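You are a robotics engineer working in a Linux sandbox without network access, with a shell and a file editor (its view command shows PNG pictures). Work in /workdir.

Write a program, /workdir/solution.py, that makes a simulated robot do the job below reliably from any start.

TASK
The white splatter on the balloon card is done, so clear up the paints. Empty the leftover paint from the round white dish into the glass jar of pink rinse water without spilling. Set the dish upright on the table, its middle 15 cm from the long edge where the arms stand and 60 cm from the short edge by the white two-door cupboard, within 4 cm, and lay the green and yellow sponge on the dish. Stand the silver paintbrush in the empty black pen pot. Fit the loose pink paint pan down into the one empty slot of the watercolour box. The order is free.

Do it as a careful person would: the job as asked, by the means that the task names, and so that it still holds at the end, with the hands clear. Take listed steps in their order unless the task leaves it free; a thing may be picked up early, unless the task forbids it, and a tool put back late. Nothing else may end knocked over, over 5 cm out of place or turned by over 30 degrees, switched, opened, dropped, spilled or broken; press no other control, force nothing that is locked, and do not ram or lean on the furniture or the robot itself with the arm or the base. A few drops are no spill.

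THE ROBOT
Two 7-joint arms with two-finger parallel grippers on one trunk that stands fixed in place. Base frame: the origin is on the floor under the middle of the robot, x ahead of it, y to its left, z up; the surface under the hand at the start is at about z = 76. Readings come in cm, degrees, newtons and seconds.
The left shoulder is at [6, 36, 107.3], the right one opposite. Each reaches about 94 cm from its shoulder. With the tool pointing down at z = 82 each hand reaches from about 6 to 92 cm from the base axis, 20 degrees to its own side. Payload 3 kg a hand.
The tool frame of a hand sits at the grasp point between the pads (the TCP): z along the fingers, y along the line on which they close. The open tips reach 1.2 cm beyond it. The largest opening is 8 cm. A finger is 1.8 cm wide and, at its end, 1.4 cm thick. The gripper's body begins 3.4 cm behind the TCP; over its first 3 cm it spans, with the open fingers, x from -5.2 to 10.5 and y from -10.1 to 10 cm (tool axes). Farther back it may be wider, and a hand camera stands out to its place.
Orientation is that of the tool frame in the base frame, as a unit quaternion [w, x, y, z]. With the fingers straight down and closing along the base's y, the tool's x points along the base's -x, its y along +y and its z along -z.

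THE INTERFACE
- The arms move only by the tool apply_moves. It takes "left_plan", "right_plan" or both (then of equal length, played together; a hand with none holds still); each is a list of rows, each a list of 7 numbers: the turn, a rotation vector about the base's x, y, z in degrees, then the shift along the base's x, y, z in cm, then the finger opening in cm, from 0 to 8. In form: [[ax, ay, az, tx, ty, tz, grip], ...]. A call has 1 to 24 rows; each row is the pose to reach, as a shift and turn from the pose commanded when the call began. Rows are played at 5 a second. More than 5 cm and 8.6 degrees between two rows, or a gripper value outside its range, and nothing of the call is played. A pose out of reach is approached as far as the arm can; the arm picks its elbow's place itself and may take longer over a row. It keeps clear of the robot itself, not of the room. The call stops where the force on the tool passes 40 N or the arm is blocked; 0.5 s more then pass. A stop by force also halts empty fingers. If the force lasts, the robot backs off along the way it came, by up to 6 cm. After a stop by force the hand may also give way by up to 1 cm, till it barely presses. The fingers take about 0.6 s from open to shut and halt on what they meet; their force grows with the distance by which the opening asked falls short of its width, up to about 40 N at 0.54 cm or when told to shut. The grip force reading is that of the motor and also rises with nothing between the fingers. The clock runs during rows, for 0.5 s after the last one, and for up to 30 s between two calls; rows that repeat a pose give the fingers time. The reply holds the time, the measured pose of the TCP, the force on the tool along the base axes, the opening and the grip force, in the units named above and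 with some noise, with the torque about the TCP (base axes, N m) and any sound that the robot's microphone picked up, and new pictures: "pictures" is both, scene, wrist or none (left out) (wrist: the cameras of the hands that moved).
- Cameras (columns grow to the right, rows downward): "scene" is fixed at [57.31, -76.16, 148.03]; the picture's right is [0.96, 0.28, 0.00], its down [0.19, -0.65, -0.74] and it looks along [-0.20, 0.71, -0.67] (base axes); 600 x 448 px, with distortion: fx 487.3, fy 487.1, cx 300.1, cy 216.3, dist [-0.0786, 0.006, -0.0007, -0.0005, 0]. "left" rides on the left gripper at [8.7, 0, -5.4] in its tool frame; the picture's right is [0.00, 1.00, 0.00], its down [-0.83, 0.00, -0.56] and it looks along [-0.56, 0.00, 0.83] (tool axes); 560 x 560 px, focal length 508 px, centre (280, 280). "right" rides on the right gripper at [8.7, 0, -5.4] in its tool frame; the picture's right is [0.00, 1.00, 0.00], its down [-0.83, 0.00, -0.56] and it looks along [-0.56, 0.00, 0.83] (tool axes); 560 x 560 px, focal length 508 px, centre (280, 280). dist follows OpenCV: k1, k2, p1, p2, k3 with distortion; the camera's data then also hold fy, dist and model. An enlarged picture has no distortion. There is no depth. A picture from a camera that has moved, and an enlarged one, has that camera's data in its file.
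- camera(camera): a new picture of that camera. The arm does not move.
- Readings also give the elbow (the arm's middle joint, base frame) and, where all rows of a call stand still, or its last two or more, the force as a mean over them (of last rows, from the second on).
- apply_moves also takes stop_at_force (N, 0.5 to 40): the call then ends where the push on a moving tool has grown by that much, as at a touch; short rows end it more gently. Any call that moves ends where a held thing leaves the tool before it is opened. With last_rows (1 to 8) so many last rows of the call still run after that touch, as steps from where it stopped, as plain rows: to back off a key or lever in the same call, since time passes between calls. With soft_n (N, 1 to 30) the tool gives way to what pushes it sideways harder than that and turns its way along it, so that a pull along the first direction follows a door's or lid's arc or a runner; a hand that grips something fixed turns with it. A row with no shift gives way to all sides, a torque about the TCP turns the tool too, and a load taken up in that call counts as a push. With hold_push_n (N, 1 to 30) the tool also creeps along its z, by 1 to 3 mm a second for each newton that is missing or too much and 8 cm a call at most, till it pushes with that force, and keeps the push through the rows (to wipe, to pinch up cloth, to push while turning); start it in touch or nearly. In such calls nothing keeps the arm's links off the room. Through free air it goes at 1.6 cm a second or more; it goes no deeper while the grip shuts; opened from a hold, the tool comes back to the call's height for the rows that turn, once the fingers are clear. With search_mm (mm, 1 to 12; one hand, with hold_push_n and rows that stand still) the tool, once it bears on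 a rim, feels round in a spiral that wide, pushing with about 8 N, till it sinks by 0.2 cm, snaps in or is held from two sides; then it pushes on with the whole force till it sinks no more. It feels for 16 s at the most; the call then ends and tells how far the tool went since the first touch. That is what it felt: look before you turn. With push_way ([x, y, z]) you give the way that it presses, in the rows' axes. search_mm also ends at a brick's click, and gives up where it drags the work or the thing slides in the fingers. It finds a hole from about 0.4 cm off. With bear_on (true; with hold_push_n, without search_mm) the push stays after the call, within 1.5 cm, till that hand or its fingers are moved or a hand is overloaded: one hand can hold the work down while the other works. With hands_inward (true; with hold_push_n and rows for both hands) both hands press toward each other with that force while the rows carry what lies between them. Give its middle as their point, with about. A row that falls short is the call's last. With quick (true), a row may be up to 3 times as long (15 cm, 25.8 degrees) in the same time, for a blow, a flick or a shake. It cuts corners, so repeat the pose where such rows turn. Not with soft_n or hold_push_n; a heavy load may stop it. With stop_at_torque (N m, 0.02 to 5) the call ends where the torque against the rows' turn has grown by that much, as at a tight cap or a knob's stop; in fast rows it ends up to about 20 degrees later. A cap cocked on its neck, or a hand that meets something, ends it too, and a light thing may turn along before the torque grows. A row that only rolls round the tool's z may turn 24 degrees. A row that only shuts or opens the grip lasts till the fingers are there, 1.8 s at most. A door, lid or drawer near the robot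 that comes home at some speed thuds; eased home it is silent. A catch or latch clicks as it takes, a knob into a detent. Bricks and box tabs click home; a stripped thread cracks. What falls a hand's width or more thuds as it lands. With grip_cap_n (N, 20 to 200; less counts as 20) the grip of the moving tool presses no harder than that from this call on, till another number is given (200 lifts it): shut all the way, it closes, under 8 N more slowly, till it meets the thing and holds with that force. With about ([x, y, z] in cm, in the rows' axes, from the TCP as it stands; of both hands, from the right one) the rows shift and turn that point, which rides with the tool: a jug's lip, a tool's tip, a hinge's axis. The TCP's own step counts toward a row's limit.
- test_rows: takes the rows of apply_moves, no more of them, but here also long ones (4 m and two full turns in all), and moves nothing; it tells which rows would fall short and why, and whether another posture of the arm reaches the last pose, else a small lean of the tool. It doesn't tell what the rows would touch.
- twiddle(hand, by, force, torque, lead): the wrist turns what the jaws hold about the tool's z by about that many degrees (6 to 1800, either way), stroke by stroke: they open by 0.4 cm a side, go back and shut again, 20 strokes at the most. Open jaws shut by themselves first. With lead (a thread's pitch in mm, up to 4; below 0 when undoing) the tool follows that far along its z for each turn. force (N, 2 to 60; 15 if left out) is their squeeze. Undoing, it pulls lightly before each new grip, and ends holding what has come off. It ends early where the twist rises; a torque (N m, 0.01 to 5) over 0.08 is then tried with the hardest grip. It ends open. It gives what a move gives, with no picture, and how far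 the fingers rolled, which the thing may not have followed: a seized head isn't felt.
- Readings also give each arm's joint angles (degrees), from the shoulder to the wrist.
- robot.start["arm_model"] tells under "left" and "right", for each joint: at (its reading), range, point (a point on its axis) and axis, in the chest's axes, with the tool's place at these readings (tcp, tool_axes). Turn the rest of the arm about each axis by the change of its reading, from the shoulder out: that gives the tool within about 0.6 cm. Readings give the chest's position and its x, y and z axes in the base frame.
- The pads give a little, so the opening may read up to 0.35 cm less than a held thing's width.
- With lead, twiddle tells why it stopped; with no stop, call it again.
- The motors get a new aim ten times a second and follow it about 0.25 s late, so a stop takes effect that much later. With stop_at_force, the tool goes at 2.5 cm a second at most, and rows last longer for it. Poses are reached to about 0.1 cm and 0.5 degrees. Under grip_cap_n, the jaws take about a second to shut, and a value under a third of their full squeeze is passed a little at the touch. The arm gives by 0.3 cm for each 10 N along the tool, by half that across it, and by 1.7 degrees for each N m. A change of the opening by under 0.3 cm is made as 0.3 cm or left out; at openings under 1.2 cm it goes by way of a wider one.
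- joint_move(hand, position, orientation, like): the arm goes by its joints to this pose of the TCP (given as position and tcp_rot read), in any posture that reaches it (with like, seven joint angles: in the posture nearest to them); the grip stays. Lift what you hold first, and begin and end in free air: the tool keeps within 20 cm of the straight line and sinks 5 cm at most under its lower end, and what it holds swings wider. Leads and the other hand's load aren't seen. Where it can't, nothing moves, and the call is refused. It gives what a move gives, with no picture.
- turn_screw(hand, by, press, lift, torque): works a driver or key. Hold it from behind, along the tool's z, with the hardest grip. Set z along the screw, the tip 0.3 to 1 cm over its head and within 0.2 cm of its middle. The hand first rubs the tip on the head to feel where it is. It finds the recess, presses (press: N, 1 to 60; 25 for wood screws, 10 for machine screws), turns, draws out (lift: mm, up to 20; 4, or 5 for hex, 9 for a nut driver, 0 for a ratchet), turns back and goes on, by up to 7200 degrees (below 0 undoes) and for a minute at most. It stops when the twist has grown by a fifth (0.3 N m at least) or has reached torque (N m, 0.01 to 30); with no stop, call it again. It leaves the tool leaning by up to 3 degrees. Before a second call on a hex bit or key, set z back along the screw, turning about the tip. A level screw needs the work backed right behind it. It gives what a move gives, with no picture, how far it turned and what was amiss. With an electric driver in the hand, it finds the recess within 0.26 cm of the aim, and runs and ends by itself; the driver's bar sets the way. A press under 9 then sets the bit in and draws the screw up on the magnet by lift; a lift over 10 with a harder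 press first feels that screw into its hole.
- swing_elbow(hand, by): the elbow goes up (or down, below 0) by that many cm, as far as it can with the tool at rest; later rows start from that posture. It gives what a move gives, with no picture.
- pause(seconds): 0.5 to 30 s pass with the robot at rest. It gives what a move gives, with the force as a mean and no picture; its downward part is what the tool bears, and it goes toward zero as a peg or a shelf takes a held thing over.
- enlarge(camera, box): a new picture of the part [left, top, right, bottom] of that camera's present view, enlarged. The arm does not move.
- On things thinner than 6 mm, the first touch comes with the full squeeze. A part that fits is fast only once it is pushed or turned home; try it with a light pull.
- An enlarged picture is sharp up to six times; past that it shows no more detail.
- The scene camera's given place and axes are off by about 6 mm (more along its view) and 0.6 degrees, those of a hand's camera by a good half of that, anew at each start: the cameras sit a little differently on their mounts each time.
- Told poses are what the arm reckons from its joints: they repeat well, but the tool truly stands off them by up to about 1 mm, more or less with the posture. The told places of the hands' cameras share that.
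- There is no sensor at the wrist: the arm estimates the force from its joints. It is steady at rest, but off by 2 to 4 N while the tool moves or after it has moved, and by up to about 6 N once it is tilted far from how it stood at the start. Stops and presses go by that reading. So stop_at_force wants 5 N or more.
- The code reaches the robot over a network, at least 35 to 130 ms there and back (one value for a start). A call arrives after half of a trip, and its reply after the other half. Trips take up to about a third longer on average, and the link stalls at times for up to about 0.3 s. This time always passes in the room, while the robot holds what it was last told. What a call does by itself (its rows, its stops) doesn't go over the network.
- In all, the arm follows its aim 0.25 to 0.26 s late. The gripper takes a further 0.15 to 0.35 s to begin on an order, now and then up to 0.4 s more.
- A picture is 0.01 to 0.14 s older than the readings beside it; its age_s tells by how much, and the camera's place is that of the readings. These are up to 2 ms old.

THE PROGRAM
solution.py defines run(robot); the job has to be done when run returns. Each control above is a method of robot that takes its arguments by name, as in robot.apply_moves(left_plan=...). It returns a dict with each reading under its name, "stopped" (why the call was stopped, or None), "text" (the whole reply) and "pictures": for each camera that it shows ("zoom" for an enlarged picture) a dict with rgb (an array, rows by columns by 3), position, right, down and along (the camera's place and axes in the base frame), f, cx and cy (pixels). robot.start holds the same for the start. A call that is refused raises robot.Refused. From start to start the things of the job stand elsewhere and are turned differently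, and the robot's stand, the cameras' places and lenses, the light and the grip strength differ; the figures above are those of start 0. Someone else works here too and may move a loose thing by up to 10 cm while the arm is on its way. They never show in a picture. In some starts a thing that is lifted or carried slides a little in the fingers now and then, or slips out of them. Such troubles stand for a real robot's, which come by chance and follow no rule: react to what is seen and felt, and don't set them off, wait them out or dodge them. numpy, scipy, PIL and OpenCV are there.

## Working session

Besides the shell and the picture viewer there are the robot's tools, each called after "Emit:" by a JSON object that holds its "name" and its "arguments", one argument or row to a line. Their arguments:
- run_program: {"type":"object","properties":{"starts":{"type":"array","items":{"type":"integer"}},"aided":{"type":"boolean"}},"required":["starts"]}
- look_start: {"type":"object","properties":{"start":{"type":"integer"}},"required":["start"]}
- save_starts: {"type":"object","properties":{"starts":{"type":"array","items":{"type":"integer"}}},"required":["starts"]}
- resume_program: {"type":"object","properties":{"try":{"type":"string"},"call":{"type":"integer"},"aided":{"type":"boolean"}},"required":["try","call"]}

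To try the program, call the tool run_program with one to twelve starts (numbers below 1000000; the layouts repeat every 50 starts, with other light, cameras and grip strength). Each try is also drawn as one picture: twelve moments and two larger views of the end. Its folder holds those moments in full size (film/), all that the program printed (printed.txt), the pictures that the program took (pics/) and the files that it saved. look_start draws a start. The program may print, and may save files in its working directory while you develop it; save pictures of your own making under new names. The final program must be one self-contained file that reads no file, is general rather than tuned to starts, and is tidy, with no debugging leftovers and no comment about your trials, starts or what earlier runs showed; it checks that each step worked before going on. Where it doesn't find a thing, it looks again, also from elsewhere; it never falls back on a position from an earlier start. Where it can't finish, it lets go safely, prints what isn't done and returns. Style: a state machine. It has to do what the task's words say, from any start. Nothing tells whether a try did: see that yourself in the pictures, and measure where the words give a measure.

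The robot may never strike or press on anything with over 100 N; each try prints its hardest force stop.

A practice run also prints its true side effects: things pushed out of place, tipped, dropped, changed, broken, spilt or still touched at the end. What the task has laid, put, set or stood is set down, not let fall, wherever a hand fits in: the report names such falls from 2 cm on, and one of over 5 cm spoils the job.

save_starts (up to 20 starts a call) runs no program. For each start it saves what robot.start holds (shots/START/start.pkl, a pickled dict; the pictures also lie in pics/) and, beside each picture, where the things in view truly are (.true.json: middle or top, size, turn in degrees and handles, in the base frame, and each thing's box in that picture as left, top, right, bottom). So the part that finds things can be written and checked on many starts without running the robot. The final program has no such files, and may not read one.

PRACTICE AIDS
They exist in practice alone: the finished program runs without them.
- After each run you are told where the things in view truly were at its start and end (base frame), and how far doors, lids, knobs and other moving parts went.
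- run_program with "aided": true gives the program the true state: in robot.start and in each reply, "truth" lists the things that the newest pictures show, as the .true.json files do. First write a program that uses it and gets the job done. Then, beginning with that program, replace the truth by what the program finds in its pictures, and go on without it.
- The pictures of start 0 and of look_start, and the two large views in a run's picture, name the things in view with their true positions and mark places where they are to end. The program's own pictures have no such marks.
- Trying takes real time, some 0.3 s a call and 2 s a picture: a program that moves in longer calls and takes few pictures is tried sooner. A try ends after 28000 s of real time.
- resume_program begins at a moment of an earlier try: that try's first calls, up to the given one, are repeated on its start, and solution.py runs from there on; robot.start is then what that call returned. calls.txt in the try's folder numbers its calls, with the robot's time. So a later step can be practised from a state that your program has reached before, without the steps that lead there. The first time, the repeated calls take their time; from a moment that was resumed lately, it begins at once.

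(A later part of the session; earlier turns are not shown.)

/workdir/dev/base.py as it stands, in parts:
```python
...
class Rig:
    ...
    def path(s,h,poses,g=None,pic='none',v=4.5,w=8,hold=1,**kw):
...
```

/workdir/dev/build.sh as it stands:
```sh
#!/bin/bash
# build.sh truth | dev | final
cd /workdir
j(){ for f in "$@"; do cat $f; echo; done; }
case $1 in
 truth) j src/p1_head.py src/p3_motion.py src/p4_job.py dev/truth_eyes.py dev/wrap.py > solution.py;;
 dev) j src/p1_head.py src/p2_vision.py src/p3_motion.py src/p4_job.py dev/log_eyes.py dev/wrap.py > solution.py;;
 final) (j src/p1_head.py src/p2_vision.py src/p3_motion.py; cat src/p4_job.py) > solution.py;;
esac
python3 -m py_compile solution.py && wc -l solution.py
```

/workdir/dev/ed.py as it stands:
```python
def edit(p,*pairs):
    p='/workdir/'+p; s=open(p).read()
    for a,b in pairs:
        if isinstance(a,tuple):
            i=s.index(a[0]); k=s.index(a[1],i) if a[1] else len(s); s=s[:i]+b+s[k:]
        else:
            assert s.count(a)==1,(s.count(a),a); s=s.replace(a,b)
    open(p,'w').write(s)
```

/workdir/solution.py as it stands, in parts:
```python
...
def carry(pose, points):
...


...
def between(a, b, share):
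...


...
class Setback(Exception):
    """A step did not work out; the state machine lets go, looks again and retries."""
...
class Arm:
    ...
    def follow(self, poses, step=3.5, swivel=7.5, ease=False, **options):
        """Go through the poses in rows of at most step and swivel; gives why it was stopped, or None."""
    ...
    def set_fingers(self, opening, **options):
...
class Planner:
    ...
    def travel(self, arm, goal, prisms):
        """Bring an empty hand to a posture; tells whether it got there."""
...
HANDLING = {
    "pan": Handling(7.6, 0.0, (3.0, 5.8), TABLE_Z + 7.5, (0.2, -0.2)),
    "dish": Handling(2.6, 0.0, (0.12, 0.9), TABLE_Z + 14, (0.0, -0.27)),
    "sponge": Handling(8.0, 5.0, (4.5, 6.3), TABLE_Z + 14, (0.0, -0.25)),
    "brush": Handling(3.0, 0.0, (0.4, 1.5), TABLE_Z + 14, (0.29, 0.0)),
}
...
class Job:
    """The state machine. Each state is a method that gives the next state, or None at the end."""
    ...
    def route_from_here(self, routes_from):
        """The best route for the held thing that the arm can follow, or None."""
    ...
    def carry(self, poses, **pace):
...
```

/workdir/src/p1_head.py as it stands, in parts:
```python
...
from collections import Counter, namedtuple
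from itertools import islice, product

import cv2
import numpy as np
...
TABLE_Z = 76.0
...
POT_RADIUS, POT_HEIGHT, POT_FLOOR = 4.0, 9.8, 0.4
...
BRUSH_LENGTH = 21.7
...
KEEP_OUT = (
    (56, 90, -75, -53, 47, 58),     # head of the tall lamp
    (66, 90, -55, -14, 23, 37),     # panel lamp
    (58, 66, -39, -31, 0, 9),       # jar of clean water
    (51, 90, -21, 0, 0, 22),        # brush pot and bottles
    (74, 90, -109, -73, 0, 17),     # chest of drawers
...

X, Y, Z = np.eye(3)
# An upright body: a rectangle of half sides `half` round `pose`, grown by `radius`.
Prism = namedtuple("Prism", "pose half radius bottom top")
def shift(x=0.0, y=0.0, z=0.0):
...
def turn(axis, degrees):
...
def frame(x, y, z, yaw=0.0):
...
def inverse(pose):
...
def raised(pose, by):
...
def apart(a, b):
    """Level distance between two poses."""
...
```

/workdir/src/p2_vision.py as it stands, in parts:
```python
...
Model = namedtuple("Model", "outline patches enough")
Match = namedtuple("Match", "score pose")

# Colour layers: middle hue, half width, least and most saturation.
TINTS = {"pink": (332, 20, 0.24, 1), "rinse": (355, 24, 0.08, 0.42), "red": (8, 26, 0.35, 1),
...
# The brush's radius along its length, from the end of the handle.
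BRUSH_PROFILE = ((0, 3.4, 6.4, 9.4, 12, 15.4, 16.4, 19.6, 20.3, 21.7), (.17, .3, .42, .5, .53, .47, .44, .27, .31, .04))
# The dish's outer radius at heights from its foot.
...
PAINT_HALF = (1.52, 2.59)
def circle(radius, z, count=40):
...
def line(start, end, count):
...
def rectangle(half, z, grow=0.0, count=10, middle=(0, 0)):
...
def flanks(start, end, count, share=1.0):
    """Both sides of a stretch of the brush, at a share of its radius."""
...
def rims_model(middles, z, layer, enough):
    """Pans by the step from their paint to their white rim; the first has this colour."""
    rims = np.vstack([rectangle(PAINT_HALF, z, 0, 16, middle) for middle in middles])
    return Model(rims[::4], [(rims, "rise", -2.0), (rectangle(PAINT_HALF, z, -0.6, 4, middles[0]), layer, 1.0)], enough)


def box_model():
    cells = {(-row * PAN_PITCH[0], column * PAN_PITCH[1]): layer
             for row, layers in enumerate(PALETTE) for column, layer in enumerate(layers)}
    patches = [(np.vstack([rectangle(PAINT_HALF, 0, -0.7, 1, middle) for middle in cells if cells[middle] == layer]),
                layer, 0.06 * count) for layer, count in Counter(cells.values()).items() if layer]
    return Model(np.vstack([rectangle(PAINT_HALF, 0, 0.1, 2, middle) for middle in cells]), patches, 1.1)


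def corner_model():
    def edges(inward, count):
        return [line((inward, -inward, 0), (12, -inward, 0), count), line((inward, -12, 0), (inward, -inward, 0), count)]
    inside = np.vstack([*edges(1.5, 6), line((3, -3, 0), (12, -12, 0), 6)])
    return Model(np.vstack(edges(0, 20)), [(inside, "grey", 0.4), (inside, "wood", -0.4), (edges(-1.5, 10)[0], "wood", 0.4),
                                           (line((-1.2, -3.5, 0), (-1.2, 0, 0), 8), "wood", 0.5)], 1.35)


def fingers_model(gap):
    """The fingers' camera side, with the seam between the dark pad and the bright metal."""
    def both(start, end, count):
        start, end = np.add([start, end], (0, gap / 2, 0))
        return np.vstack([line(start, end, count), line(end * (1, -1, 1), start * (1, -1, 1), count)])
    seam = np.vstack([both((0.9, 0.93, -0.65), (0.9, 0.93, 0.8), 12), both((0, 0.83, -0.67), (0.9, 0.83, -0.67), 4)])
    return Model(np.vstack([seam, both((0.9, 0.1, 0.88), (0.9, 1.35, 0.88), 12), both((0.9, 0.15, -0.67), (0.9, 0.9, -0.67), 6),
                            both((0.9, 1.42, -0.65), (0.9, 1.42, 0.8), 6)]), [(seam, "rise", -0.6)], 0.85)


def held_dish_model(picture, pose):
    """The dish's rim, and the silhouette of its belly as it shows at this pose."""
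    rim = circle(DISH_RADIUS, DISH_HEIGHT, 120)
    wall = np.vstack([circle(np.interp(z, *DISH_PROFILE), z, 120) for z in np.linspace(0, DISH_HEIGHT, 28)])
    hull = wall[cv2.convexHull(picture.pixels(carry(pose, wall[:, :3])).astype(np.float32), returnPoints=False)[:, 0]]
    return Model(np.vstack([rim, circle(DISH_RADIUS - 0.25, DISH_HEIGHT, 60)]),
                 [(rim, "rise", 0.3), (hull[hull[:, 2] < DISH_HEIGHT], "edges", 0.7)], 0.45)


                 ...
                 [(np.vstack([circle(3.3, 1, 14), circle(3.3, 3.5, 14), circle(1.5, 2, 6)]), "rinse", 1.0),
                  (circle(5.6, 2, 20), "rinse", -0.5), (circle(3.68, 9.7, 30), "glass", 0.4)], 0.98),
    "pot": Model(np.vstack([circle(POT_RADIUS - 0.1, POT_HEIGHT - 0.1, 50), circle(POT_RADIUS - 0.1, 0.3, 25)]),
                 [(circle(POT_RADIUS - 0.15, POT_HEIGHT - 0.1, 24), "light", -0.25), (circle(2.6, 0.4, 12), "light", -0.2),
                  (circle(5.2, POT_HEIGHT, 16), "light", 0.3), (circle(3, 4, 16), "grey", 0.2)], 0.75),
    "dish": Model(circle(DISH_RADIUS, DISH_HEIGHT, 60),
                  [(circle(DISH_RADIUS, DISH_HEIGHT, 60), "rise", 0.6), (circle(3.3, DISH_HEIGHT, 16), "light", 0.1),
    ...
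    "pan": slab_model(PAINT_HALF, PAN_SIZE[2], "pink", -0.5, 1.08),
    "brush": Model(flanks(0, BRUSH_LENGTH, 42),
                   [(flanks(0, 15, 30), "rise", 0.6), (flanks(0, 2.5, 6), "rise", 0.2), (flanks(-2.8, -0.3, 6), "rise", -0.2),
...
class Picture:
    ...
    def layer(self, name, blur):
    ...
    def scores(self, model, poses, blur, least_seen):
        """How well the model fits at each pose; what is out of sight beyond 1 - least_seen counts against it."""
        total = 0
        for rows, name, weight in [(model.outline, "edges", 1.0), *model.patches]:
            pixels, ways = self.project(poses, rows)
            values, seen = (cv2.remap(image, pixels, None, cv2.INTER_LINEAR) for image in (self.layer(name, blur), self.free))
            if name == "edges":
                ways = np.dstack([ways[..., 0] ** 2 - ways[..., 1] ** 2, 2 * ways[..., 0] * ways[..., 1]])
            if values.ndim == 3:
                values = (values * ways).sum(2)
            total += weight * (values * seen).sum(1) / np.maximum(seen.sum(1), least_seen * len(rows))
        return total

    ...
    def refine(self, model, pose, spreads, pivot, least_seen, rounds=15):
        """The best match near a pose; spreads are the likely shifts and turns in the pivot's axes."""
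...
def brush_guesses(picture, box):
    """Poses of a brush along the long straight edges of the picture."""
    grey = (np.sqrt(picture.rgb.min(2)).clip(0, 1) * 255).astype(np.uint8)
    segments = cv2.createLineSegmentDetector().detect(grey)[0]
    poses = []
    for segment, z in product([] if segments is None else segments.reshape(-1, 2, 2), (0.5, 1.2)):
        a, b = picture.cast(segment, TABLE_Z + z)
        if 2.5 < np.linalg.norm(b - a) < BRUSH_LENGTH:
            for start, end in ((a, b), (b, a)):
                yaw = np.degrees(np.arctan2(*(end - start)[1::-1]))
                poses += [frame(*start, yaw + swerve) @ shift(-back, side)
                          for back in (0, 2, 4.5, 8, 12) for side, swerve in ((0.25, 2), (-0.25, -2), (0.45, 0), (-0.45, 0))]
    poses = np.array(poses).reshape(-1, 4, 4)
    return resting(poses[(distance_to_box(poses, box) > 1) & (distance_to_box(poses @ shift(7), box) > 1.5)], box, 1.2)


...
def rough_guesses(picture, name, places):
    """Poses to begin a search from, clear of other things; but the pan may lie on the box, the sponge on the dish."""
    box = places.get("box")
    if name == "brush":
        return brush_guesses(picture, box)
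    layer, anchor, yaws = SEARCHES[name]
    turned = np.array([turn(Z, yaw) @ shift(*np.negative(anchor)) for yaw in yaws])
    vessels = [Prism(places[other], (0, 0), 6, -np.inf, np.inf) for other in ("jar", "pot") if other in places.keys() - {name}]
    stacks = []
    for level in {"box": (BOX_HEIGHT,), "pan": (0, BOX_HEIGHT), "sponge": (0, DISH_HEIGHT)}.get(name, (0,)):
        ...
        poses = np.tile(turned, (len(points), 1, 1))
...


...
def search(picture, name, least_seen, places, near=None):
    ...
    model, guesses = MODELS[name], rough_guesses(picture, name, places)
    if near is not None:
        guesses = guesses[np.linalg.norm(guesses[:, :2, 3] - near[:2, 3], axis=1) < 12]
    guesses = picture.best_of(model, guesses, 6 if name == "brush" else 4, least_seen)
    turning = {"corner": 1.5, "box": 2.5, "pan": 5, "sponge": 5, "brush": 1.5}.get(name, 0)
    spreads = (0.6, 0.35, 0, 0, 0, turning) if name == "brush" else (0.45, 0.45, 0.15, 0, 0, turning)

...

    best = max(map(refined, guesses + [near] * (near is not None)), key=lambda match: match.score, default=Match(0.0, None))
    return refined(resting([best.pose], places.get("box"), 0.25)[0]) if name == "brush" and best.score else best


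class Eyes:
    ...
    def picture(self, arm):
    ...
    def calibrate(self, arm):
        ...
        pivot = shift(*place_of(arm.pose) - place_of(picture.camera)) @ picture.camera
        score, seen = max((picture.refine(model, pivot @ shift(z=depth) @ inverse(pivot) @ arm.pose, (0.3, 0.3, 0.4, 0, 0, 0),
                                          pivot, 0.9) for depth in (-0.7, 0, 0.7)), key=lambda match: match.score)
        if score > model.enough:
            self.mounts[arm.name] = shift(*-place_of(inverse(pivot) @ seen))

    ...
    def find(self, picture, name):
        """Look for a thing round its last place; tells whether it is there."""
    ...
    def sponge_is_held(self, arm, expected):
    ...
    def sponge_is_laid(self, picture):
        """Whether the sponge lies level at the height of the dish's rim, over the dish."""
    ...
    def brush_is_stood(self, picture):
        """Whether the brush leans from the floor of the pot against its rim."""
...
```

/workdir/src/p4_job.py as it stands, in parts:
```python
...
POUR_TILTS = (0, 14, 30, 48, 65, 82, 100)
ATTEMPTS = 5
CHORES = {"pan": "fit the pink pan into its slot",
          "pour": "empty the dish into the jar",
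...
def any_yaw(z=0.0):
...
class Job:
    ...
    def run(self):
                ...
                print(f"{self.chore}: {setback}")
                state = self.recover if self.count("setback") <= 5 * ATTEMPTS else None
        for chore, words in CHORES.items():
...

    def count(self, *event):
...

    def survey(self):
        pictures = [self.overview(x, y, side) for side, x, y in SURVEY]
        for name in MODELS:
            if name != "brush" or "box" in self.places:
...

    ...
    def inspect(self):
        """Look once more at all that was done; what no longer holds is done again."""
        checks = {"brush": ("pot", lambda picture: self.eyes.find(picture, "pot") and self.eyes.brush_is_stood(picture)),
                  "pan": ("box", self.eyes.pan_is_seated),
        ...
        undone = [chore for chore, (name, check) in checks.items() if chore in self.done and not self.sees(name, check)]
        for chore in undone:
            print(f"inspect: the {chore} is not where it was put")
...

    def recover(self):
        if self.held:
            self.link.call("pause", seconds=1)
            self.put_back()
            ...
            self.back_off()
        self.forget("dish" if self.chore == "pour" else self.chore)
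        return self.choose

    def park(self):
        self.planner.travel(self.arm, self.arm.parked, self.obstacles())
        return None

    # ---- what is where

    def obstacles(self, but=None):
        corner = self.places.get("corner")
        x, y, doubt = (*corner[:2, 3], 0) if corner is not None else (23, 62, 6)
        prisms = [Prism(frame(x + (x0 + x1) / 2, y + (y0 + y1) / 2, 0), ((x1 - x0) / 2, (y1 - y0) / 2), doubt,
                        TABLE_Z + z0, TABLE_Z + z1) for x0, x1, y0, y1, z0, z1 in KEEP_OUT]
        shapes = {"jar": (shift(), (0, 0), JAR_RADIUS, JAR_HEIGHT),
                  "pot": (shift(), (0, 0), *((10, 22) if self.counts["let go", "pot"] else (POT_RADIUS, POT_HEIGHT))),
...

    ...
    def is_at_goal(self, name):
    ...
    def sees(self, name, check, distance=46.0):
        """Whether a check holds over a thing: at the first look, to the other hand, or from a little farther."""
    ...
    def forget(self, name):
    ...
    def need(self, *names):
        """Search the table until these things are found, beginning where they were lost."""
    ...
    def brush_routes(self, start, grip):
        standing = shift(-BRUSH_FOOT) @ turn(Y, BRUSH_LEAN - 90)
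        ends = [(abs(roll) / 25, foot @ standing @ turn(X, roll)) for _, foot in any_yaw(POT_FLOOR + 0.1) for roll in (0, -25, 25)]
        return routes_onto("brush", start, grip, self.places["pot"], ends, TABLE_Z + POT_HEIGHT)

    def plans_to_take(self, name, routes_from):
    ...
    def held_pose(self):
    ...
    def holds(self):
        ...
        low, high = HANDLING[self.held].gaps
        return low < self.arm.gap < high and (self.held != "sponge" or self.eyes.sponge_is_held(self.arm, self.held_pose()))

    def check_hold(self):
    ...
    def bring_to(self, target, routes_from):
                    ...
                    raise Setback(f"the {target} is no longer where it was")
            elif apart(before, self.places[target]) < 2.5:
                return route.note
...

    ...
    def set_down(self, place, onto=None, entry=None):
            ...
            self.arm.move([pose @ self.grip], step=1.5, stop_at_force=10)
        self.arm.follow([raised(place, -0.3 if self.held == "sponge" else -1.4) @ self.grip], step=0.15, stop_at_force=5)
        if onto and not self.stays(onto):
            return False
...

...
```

```bash
cd /workdir && export OMP_NUM_THREADS=1 OPENBLAS_NUM_THREADS=1 && cat > dev/t2.py <<'E'
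from ed import edit
edit('src/p1_head.py',
('''
X, Y, Z = np.eye(3)''','''# Until that corner has been seen, the arms stay near the robot and high; these x and y are in the base frame.
UNEXPLORED = ((74, 200, -200, 200, 0, 99), (48, 200, -200, 200, 0, 28))

X, Y, Z = np.eye(3)'''))
edit('src/p2_vision.py',
('''(circle(3.68, 9.7, 30), "glass", 0.4)], 0.98)''','''(circle(3.68, 9.7, 30), "glass", 0.4)], 1.05)'''),
('''BRUSH_PROFILE = ((0, 3.4, 6.4, 9.4, 12, 15.4, 16.4, 19.6, 20.3, 21.7), (.17, .3, .42, .5, .53, .47, .44, .27, .31, .04))''',
'''BRUSH_PROFILE = ((0, 3.4, 6.4, 9.4, 12, 15.4, 16.4, 19.6, 20.3, BRUSH_LENGTH),
                 (0.17, 0.3, 0.42, 0.5, 0.53, 0.47, 0.44, 0.27, 0.31, 0.04))'''),
('''    return Model(rims[::4], [(rims, "rise", -2.0), (rectangle(PAINT_HALF, z, -0.6, 4, middles[0]), layer, 1.0)], enough)''',
'''    paint = rectangle(PAINT_HALF, z, -0.6, 4, middles[0])
    return Model(rims[::4], [(rims, "rise", -2.0), (paint, layer, 1.0)], enough)'''),
(('def corner_model():','def fingers_model'),'''def corner_model():
    """The corner of the grey table top, with the wooden floor beyond it."""
    def edges(inward, count):
        point = (inward, -inward, 0)
        return [line(point, (12, -inward, 0), count), line((inward, -12, 0), point, count)]

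    inside = np.vstack([*edges(1.5, 6), line((3, -3, 0), (12, -12, 0), 6)])
    return Model(np.vstack(edges(0, 20)),
                 [(inside, "grey", 0.4), (inside, "wood", -0.4), (edges(-1.5, 10)[0], "wood", 0.4),
                  (line((-1.2, -3.5, 0), (-1.2, 0, 0), 8), "wood", 0.5)], 1.35)


'''),
(('    seam = np.vstack([both(','\n\ndef held_dish_model'),'''
    seam = np.vstack([both((0.9, 0.93, -0.65), (0.9, 0.93, 0.8), 12), both((0, 0.83, -0.67), (0.9, 0.83, -0.67), 4)])
    outline = [both((0.9, 0.1, 0.88), (0.9, 1.35, 0.88), 12), both((0.9, 0.15, -0.67), (0.9, 0.9, -0.67), 6),
               both((0.9, 1.42, -0.65), (0.9, 1.42, 0.8), 6)]
    return Model(np.vstack([seam, *outline]), [(seam, "rise", -0.6)], 0.85)
'''),
('''def box_model():
''','''def box_model():
    """The grid of pans and their colours, in the frame of the empty slot."""
'''),
('''                 [(circle(POT_RADIUS - 0.15, POT_HEIGHT - 0.1, 24), "light", -0.25), (circle(2.6, 0.4, 12), "light", -0.2),
                  (circle(5.2, POT_HEIGHT, 16), "light", 0.3), (circle(3, 4, 16), "grey", 0.2)], 0.75),''',
'''                 [(circle(POT_RADIUS - 0.15, POT_HEIGHT - 0.1, 24), "light", -0.25),
                  (circle(2.6, 0.4, 12), "light", -0.2), (circle(5.2, POT_HEIGHT, 16), "light", 0.3),
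                  (circle(3, 4, 16), "grey", 0.2)], 0.75),'''),
('''            values, seen = (cv2.remap(image, pixels, None, cv2.INTER_LINEAR) for image in (self.layer(name, blur), self.free))
''','''            values = cv2.remap(self.layer(name, blur), pixels, None, cv2.INTER_LINEAR)
            seen = cv2.remap(self.free, pixels, None, cv2.INTER_LINEAR)
'''),
('''                poses += [frame(*start, yaw + swerve) @ shift(-back, side)
                          for back in (0, 2, 4.5, 8, 12) for side, swerve in ((0.25, 2), (-0.25, -2), (0.45, 0), (-0.45, 0))]
''','''                poses += [frame(*start, yaw + swerve) @ shift(-back, side) for back in (0, 2, 4.5, 8, 12)
                          for side, swerve in ((0.25, 2), (-0.25, -2), (0.45, 0), (-0.45, 0))]
'''),
('''    vessels = [Prism(places[other], (0, 0), 6, -np.inf, np.inf) for other in ("jar", "pot") if other in places.keys() - {name}]
''','''    vessels = [Prism(place, (0, 0), 6, -np.inf, np.inf) for other, place in places.items()
               if other in ("jar", "pot") and other != name]
'''),
('''    best = max(map(refined, guesses + [near] * (near is not None)), key=lambda match: match.score, default=Match(0.0, None))
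''','''    if near is not None:
        guesses.append(near)
    best = max(map(refined, guesses), key=score_of, default=Match(0.0, None))
'''),
(('        score, seen = max((picture.refine(model, pivot','        if score > model.enough:\n            self.mounts'),
'''        guesses = [pivot @ shift(z=depth) @ inverse(pivot) @ arm.pose for depth in (-0.7, 0, 0.7)]
        score, seen = max((picture.refine(model, guess, (0.3, 0.3, 0.4, 0, 0, 0), pivot, 0.9) for guess in guesses),
                          key=score_of)
'''),
('''Match = namedtuple("Match", "score pose")
''','''Match = namedtuple("Match", "score pose")
score_of = attrgetter("score")
'''))
edit('src/p1_head.py',('from itertools import islice, product\n','from itertools import islice, product\nfrom operator import attrgetter\n'))
edit('src/p4_job.py',
('ATTEMPTS = 5\n','ATTEMPTS, SETBACKS = 5, 25       # the most for one chore, and for the whole job\n'),
('''self.count("setback") <= 5 * ATTEMPTS else None''','''self.count("setback") <= SETBACKS + 2 else None'''),
('''    def survey(self):
''','''    def survey(self):
        self.need("corner")
'''),
('''        self.forget("dish" if self.chore == "pour" else self.chore)
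        return self.choose

    def park(self):
        self.planner.travel(self.arm, self.arm.parked, self.obstacles())
        return None
''','''        self.forget("dish" if self.chore == "pour" else self.chore)
        return self.choose if self.counts["setback",] < SETBACKS else self.park

    def park(self):
        for arm in self.arms.values():
            self.planner.travel(arm, arm.parked, self.obstacles())
        return None
'''),
('''    def recover(self):
''','''    def recover(self):
        """Set down what is held, lift the hand clear, and forget where the chore's thing was."""
'''),
(('        corner = self.places.get("corner")\n        x, y, doubt','        shapes = {'),
'''        corner, zones = (self.places["corner"], KEEP_OUT) if "corner" in self.places else (shift(), UNEXPLORED)
        prisms = [Prism(shift(*corner[:2, 3]) @ shift((x0 + x1) / 2, (y0 + y1) / 2), ((x1 - x0) / 2, (y1 - y0) / 2), 0,
                        TABLE_Z + z0, TABLE_Z + z1) for x0, x1, y0, y1, z0, z1 in zones]
'''),
('''apart(before, self.places[target]) < 2.5:''','''apart(before, self.places[target]) < 1.2:'''),
(('        checks = {"brush": ("pot", lambda','        for chore in undone:'),
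'''        eyes = self.eyes
        checks = {"brush": ("pot", lambda picture: eyes.find(picture, "pot") and eyes.brush_is_stood(picture)),
                  "pan": ("box", eyes.pan_is_seated),
                  "sponge": ("dish", lambda picture: eyes.sponge_is_laid(picture) and self.is_at_goal("sponge"))}
        undone = [chore for chore, check in checks.items() if chore in self.done and not self.sees(*check)]
'''),
('''        ends = [(abs(roll) / 25, foot @ standing @ turn(X, roll)) for _, foot in any_yaw(POT_FLOOR + 0.1) for roll in (0, -25, 25)]
''','''        ends = [(abs(roll) / 25, foot @ standing @ turn(X, roll))
                for _, foot in any_yaw(POT_FLOOR + 0.1) for roll in (0, -25, 25)]
'''),
('''        return low < self.arm.gap < high and (self.held != "sponge" or self.eyes.sponge_is_held(self.arm, self.held_pose()))
''','''        if not low < self.arm.gap < high:
            return False
        return self.held != "sponge" or self.eyes.sponge_is_held(self.arm, self.held_pose())
'''),
('''        self.arm.follow([raised(place, -0.3 if self.held == "sponge" else -1.4) @ self.grip], step=0.15, stop_at_force=5)
''','''        beyond = 0.3 if self.held == "sponge" else 1.4
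        self.arm.follow([raised(place, -beyond) @ self.grip], step=0.15, stop_at_force=5)
'''))
E
python3 dev/t2.py; awk 'length>120{print FILENAME": "FNR": "length}' src/*.py; bash dev/build.sh final; python3 -m pyflakes solution.py 2>&1 | head; grep -n "def recover" -B22 -A16 solution.py
```

```text
src/p2_vision.py: 124: 126
1615 solution.py
python3.13: No module named pyflakes
1213-        entry = shift(*(self.places["pot"] - place)[:2, 3], POT_HEIGHT - 1.5) @ place
1214-        if not self.set_down(place, onto="pot", entry=entry):
1215-            return self.stand_brush
1216-        if not self.eyes.brush_is_stood(self.eyes.picture(self.arm)):
1217-            raise Setback("the brush is not in the pot")
1218-        self.done.add("brush")
1219-        return self.choose
1220-
1221-    def inspect(self):
1222-        """Look once more at all that was done; what no longer holds is done again."""
1223-        eyes = self.eyes
1224-        checks = {"brush": ("pot", lambda picture: eyes.find(picture, "pot") and eyes.brush_is_stood(picture)),
1225-                  "pan": ("box", eyes.pan_is_seated),
1226-                  "sponge": ("dish", lambda picture: eyes.sponge_is_laid(picture) and self.is_at_goal("sponge"))}
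1227-        undone = [chore for chore, check in checks.items() if chore in self.done and not self.sees(*check)]
1228-        for chore in undone:
1229-            print(f"inspect: the {chore} is not where it was put")
1230-            for name in ("sponge", "dish") if chore == "sponge" else (chore,):
1231-                self.done.discard(name)
1232-                self.forget(name)
1233-        return self.choose if undone else self.park
1234-
1235:    def recover(self):
1236-        """Set down what is held, lift the hand clear, and forget where the chore's thing was."""
1237-        if self.held:
1238-            self.link.call("pause", seconds=1)
1239-            self.put_back()
1240-        if self.arm:
1241-            self.back_off()
1242-        self.forget("dish" if self.chore == "pour" else self.chore)
1243-        return self.choose if self.counts["setback",] < SETBACKS else self.park
1244-
1245-    def park(self):
1246-        for arm in self.arms.values():
1247-            self.planner.travel(arm, arm.parked, self.obstacles())
1248-        return None
1249-
1250-    # ---- what is where
1251-
```

```bash
cd /workdir && python3 - <<'E'
import sys; sys.path.insert(0,'dev')
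from ed import edit
import re
s=open('src/p2_vision.py').read().split('\n')[123]; print(s)
edit('src/p2_vision.py',(s,'''    "brush": Model(flanks(0, BRUSH_LENGTH, 42),''' if False else s))
E
cat > dev/drops.py <<'E'
RNG=[None]; DROPPED=set()
_bring=Job.bring_to
def bring(s,target,routes_from):
    if RNG[0] is None: RNG[0]=np.random.default_rng(int(s.link.robot.start['pictures']['scene']['rgb'].sum()))
    if s.held!='dish' and s.held not in DROPPED:
        DROPPED.add(s.held); r=RNG[0]; route=s.route_from_here(routes_from)
        if route and r.random()<.85:
            u=r.uniform(.3,3.6); k=int(u); P=route.poses
            s.carry(P[1:k+1]+[between(P[k],P[k+1],u-k)]); print('{drop %s %.1f at %s}'%(s.held,u,s.held_pose()[:3,3].round()),end=' ')
            o=s.arm.opening; s.arm.set_fingers(HANDLING[s.held].opening); s.arm.set_fingers(o); raise Setback('dropped')
    return _bring(s,target,routes_from)
Job.bring_to=bring
E
bash dev/build.sh dev; cat dev/drops.py >> solution.py
```

```text
                   [(flanks(0, 15, 30), "rise", 0.6), (flanks(0, 2.5, 6), "rise", 0.2), (flanks(-2.8, -0.3, 6), "rise", -0.2),
1704 solution.py
```

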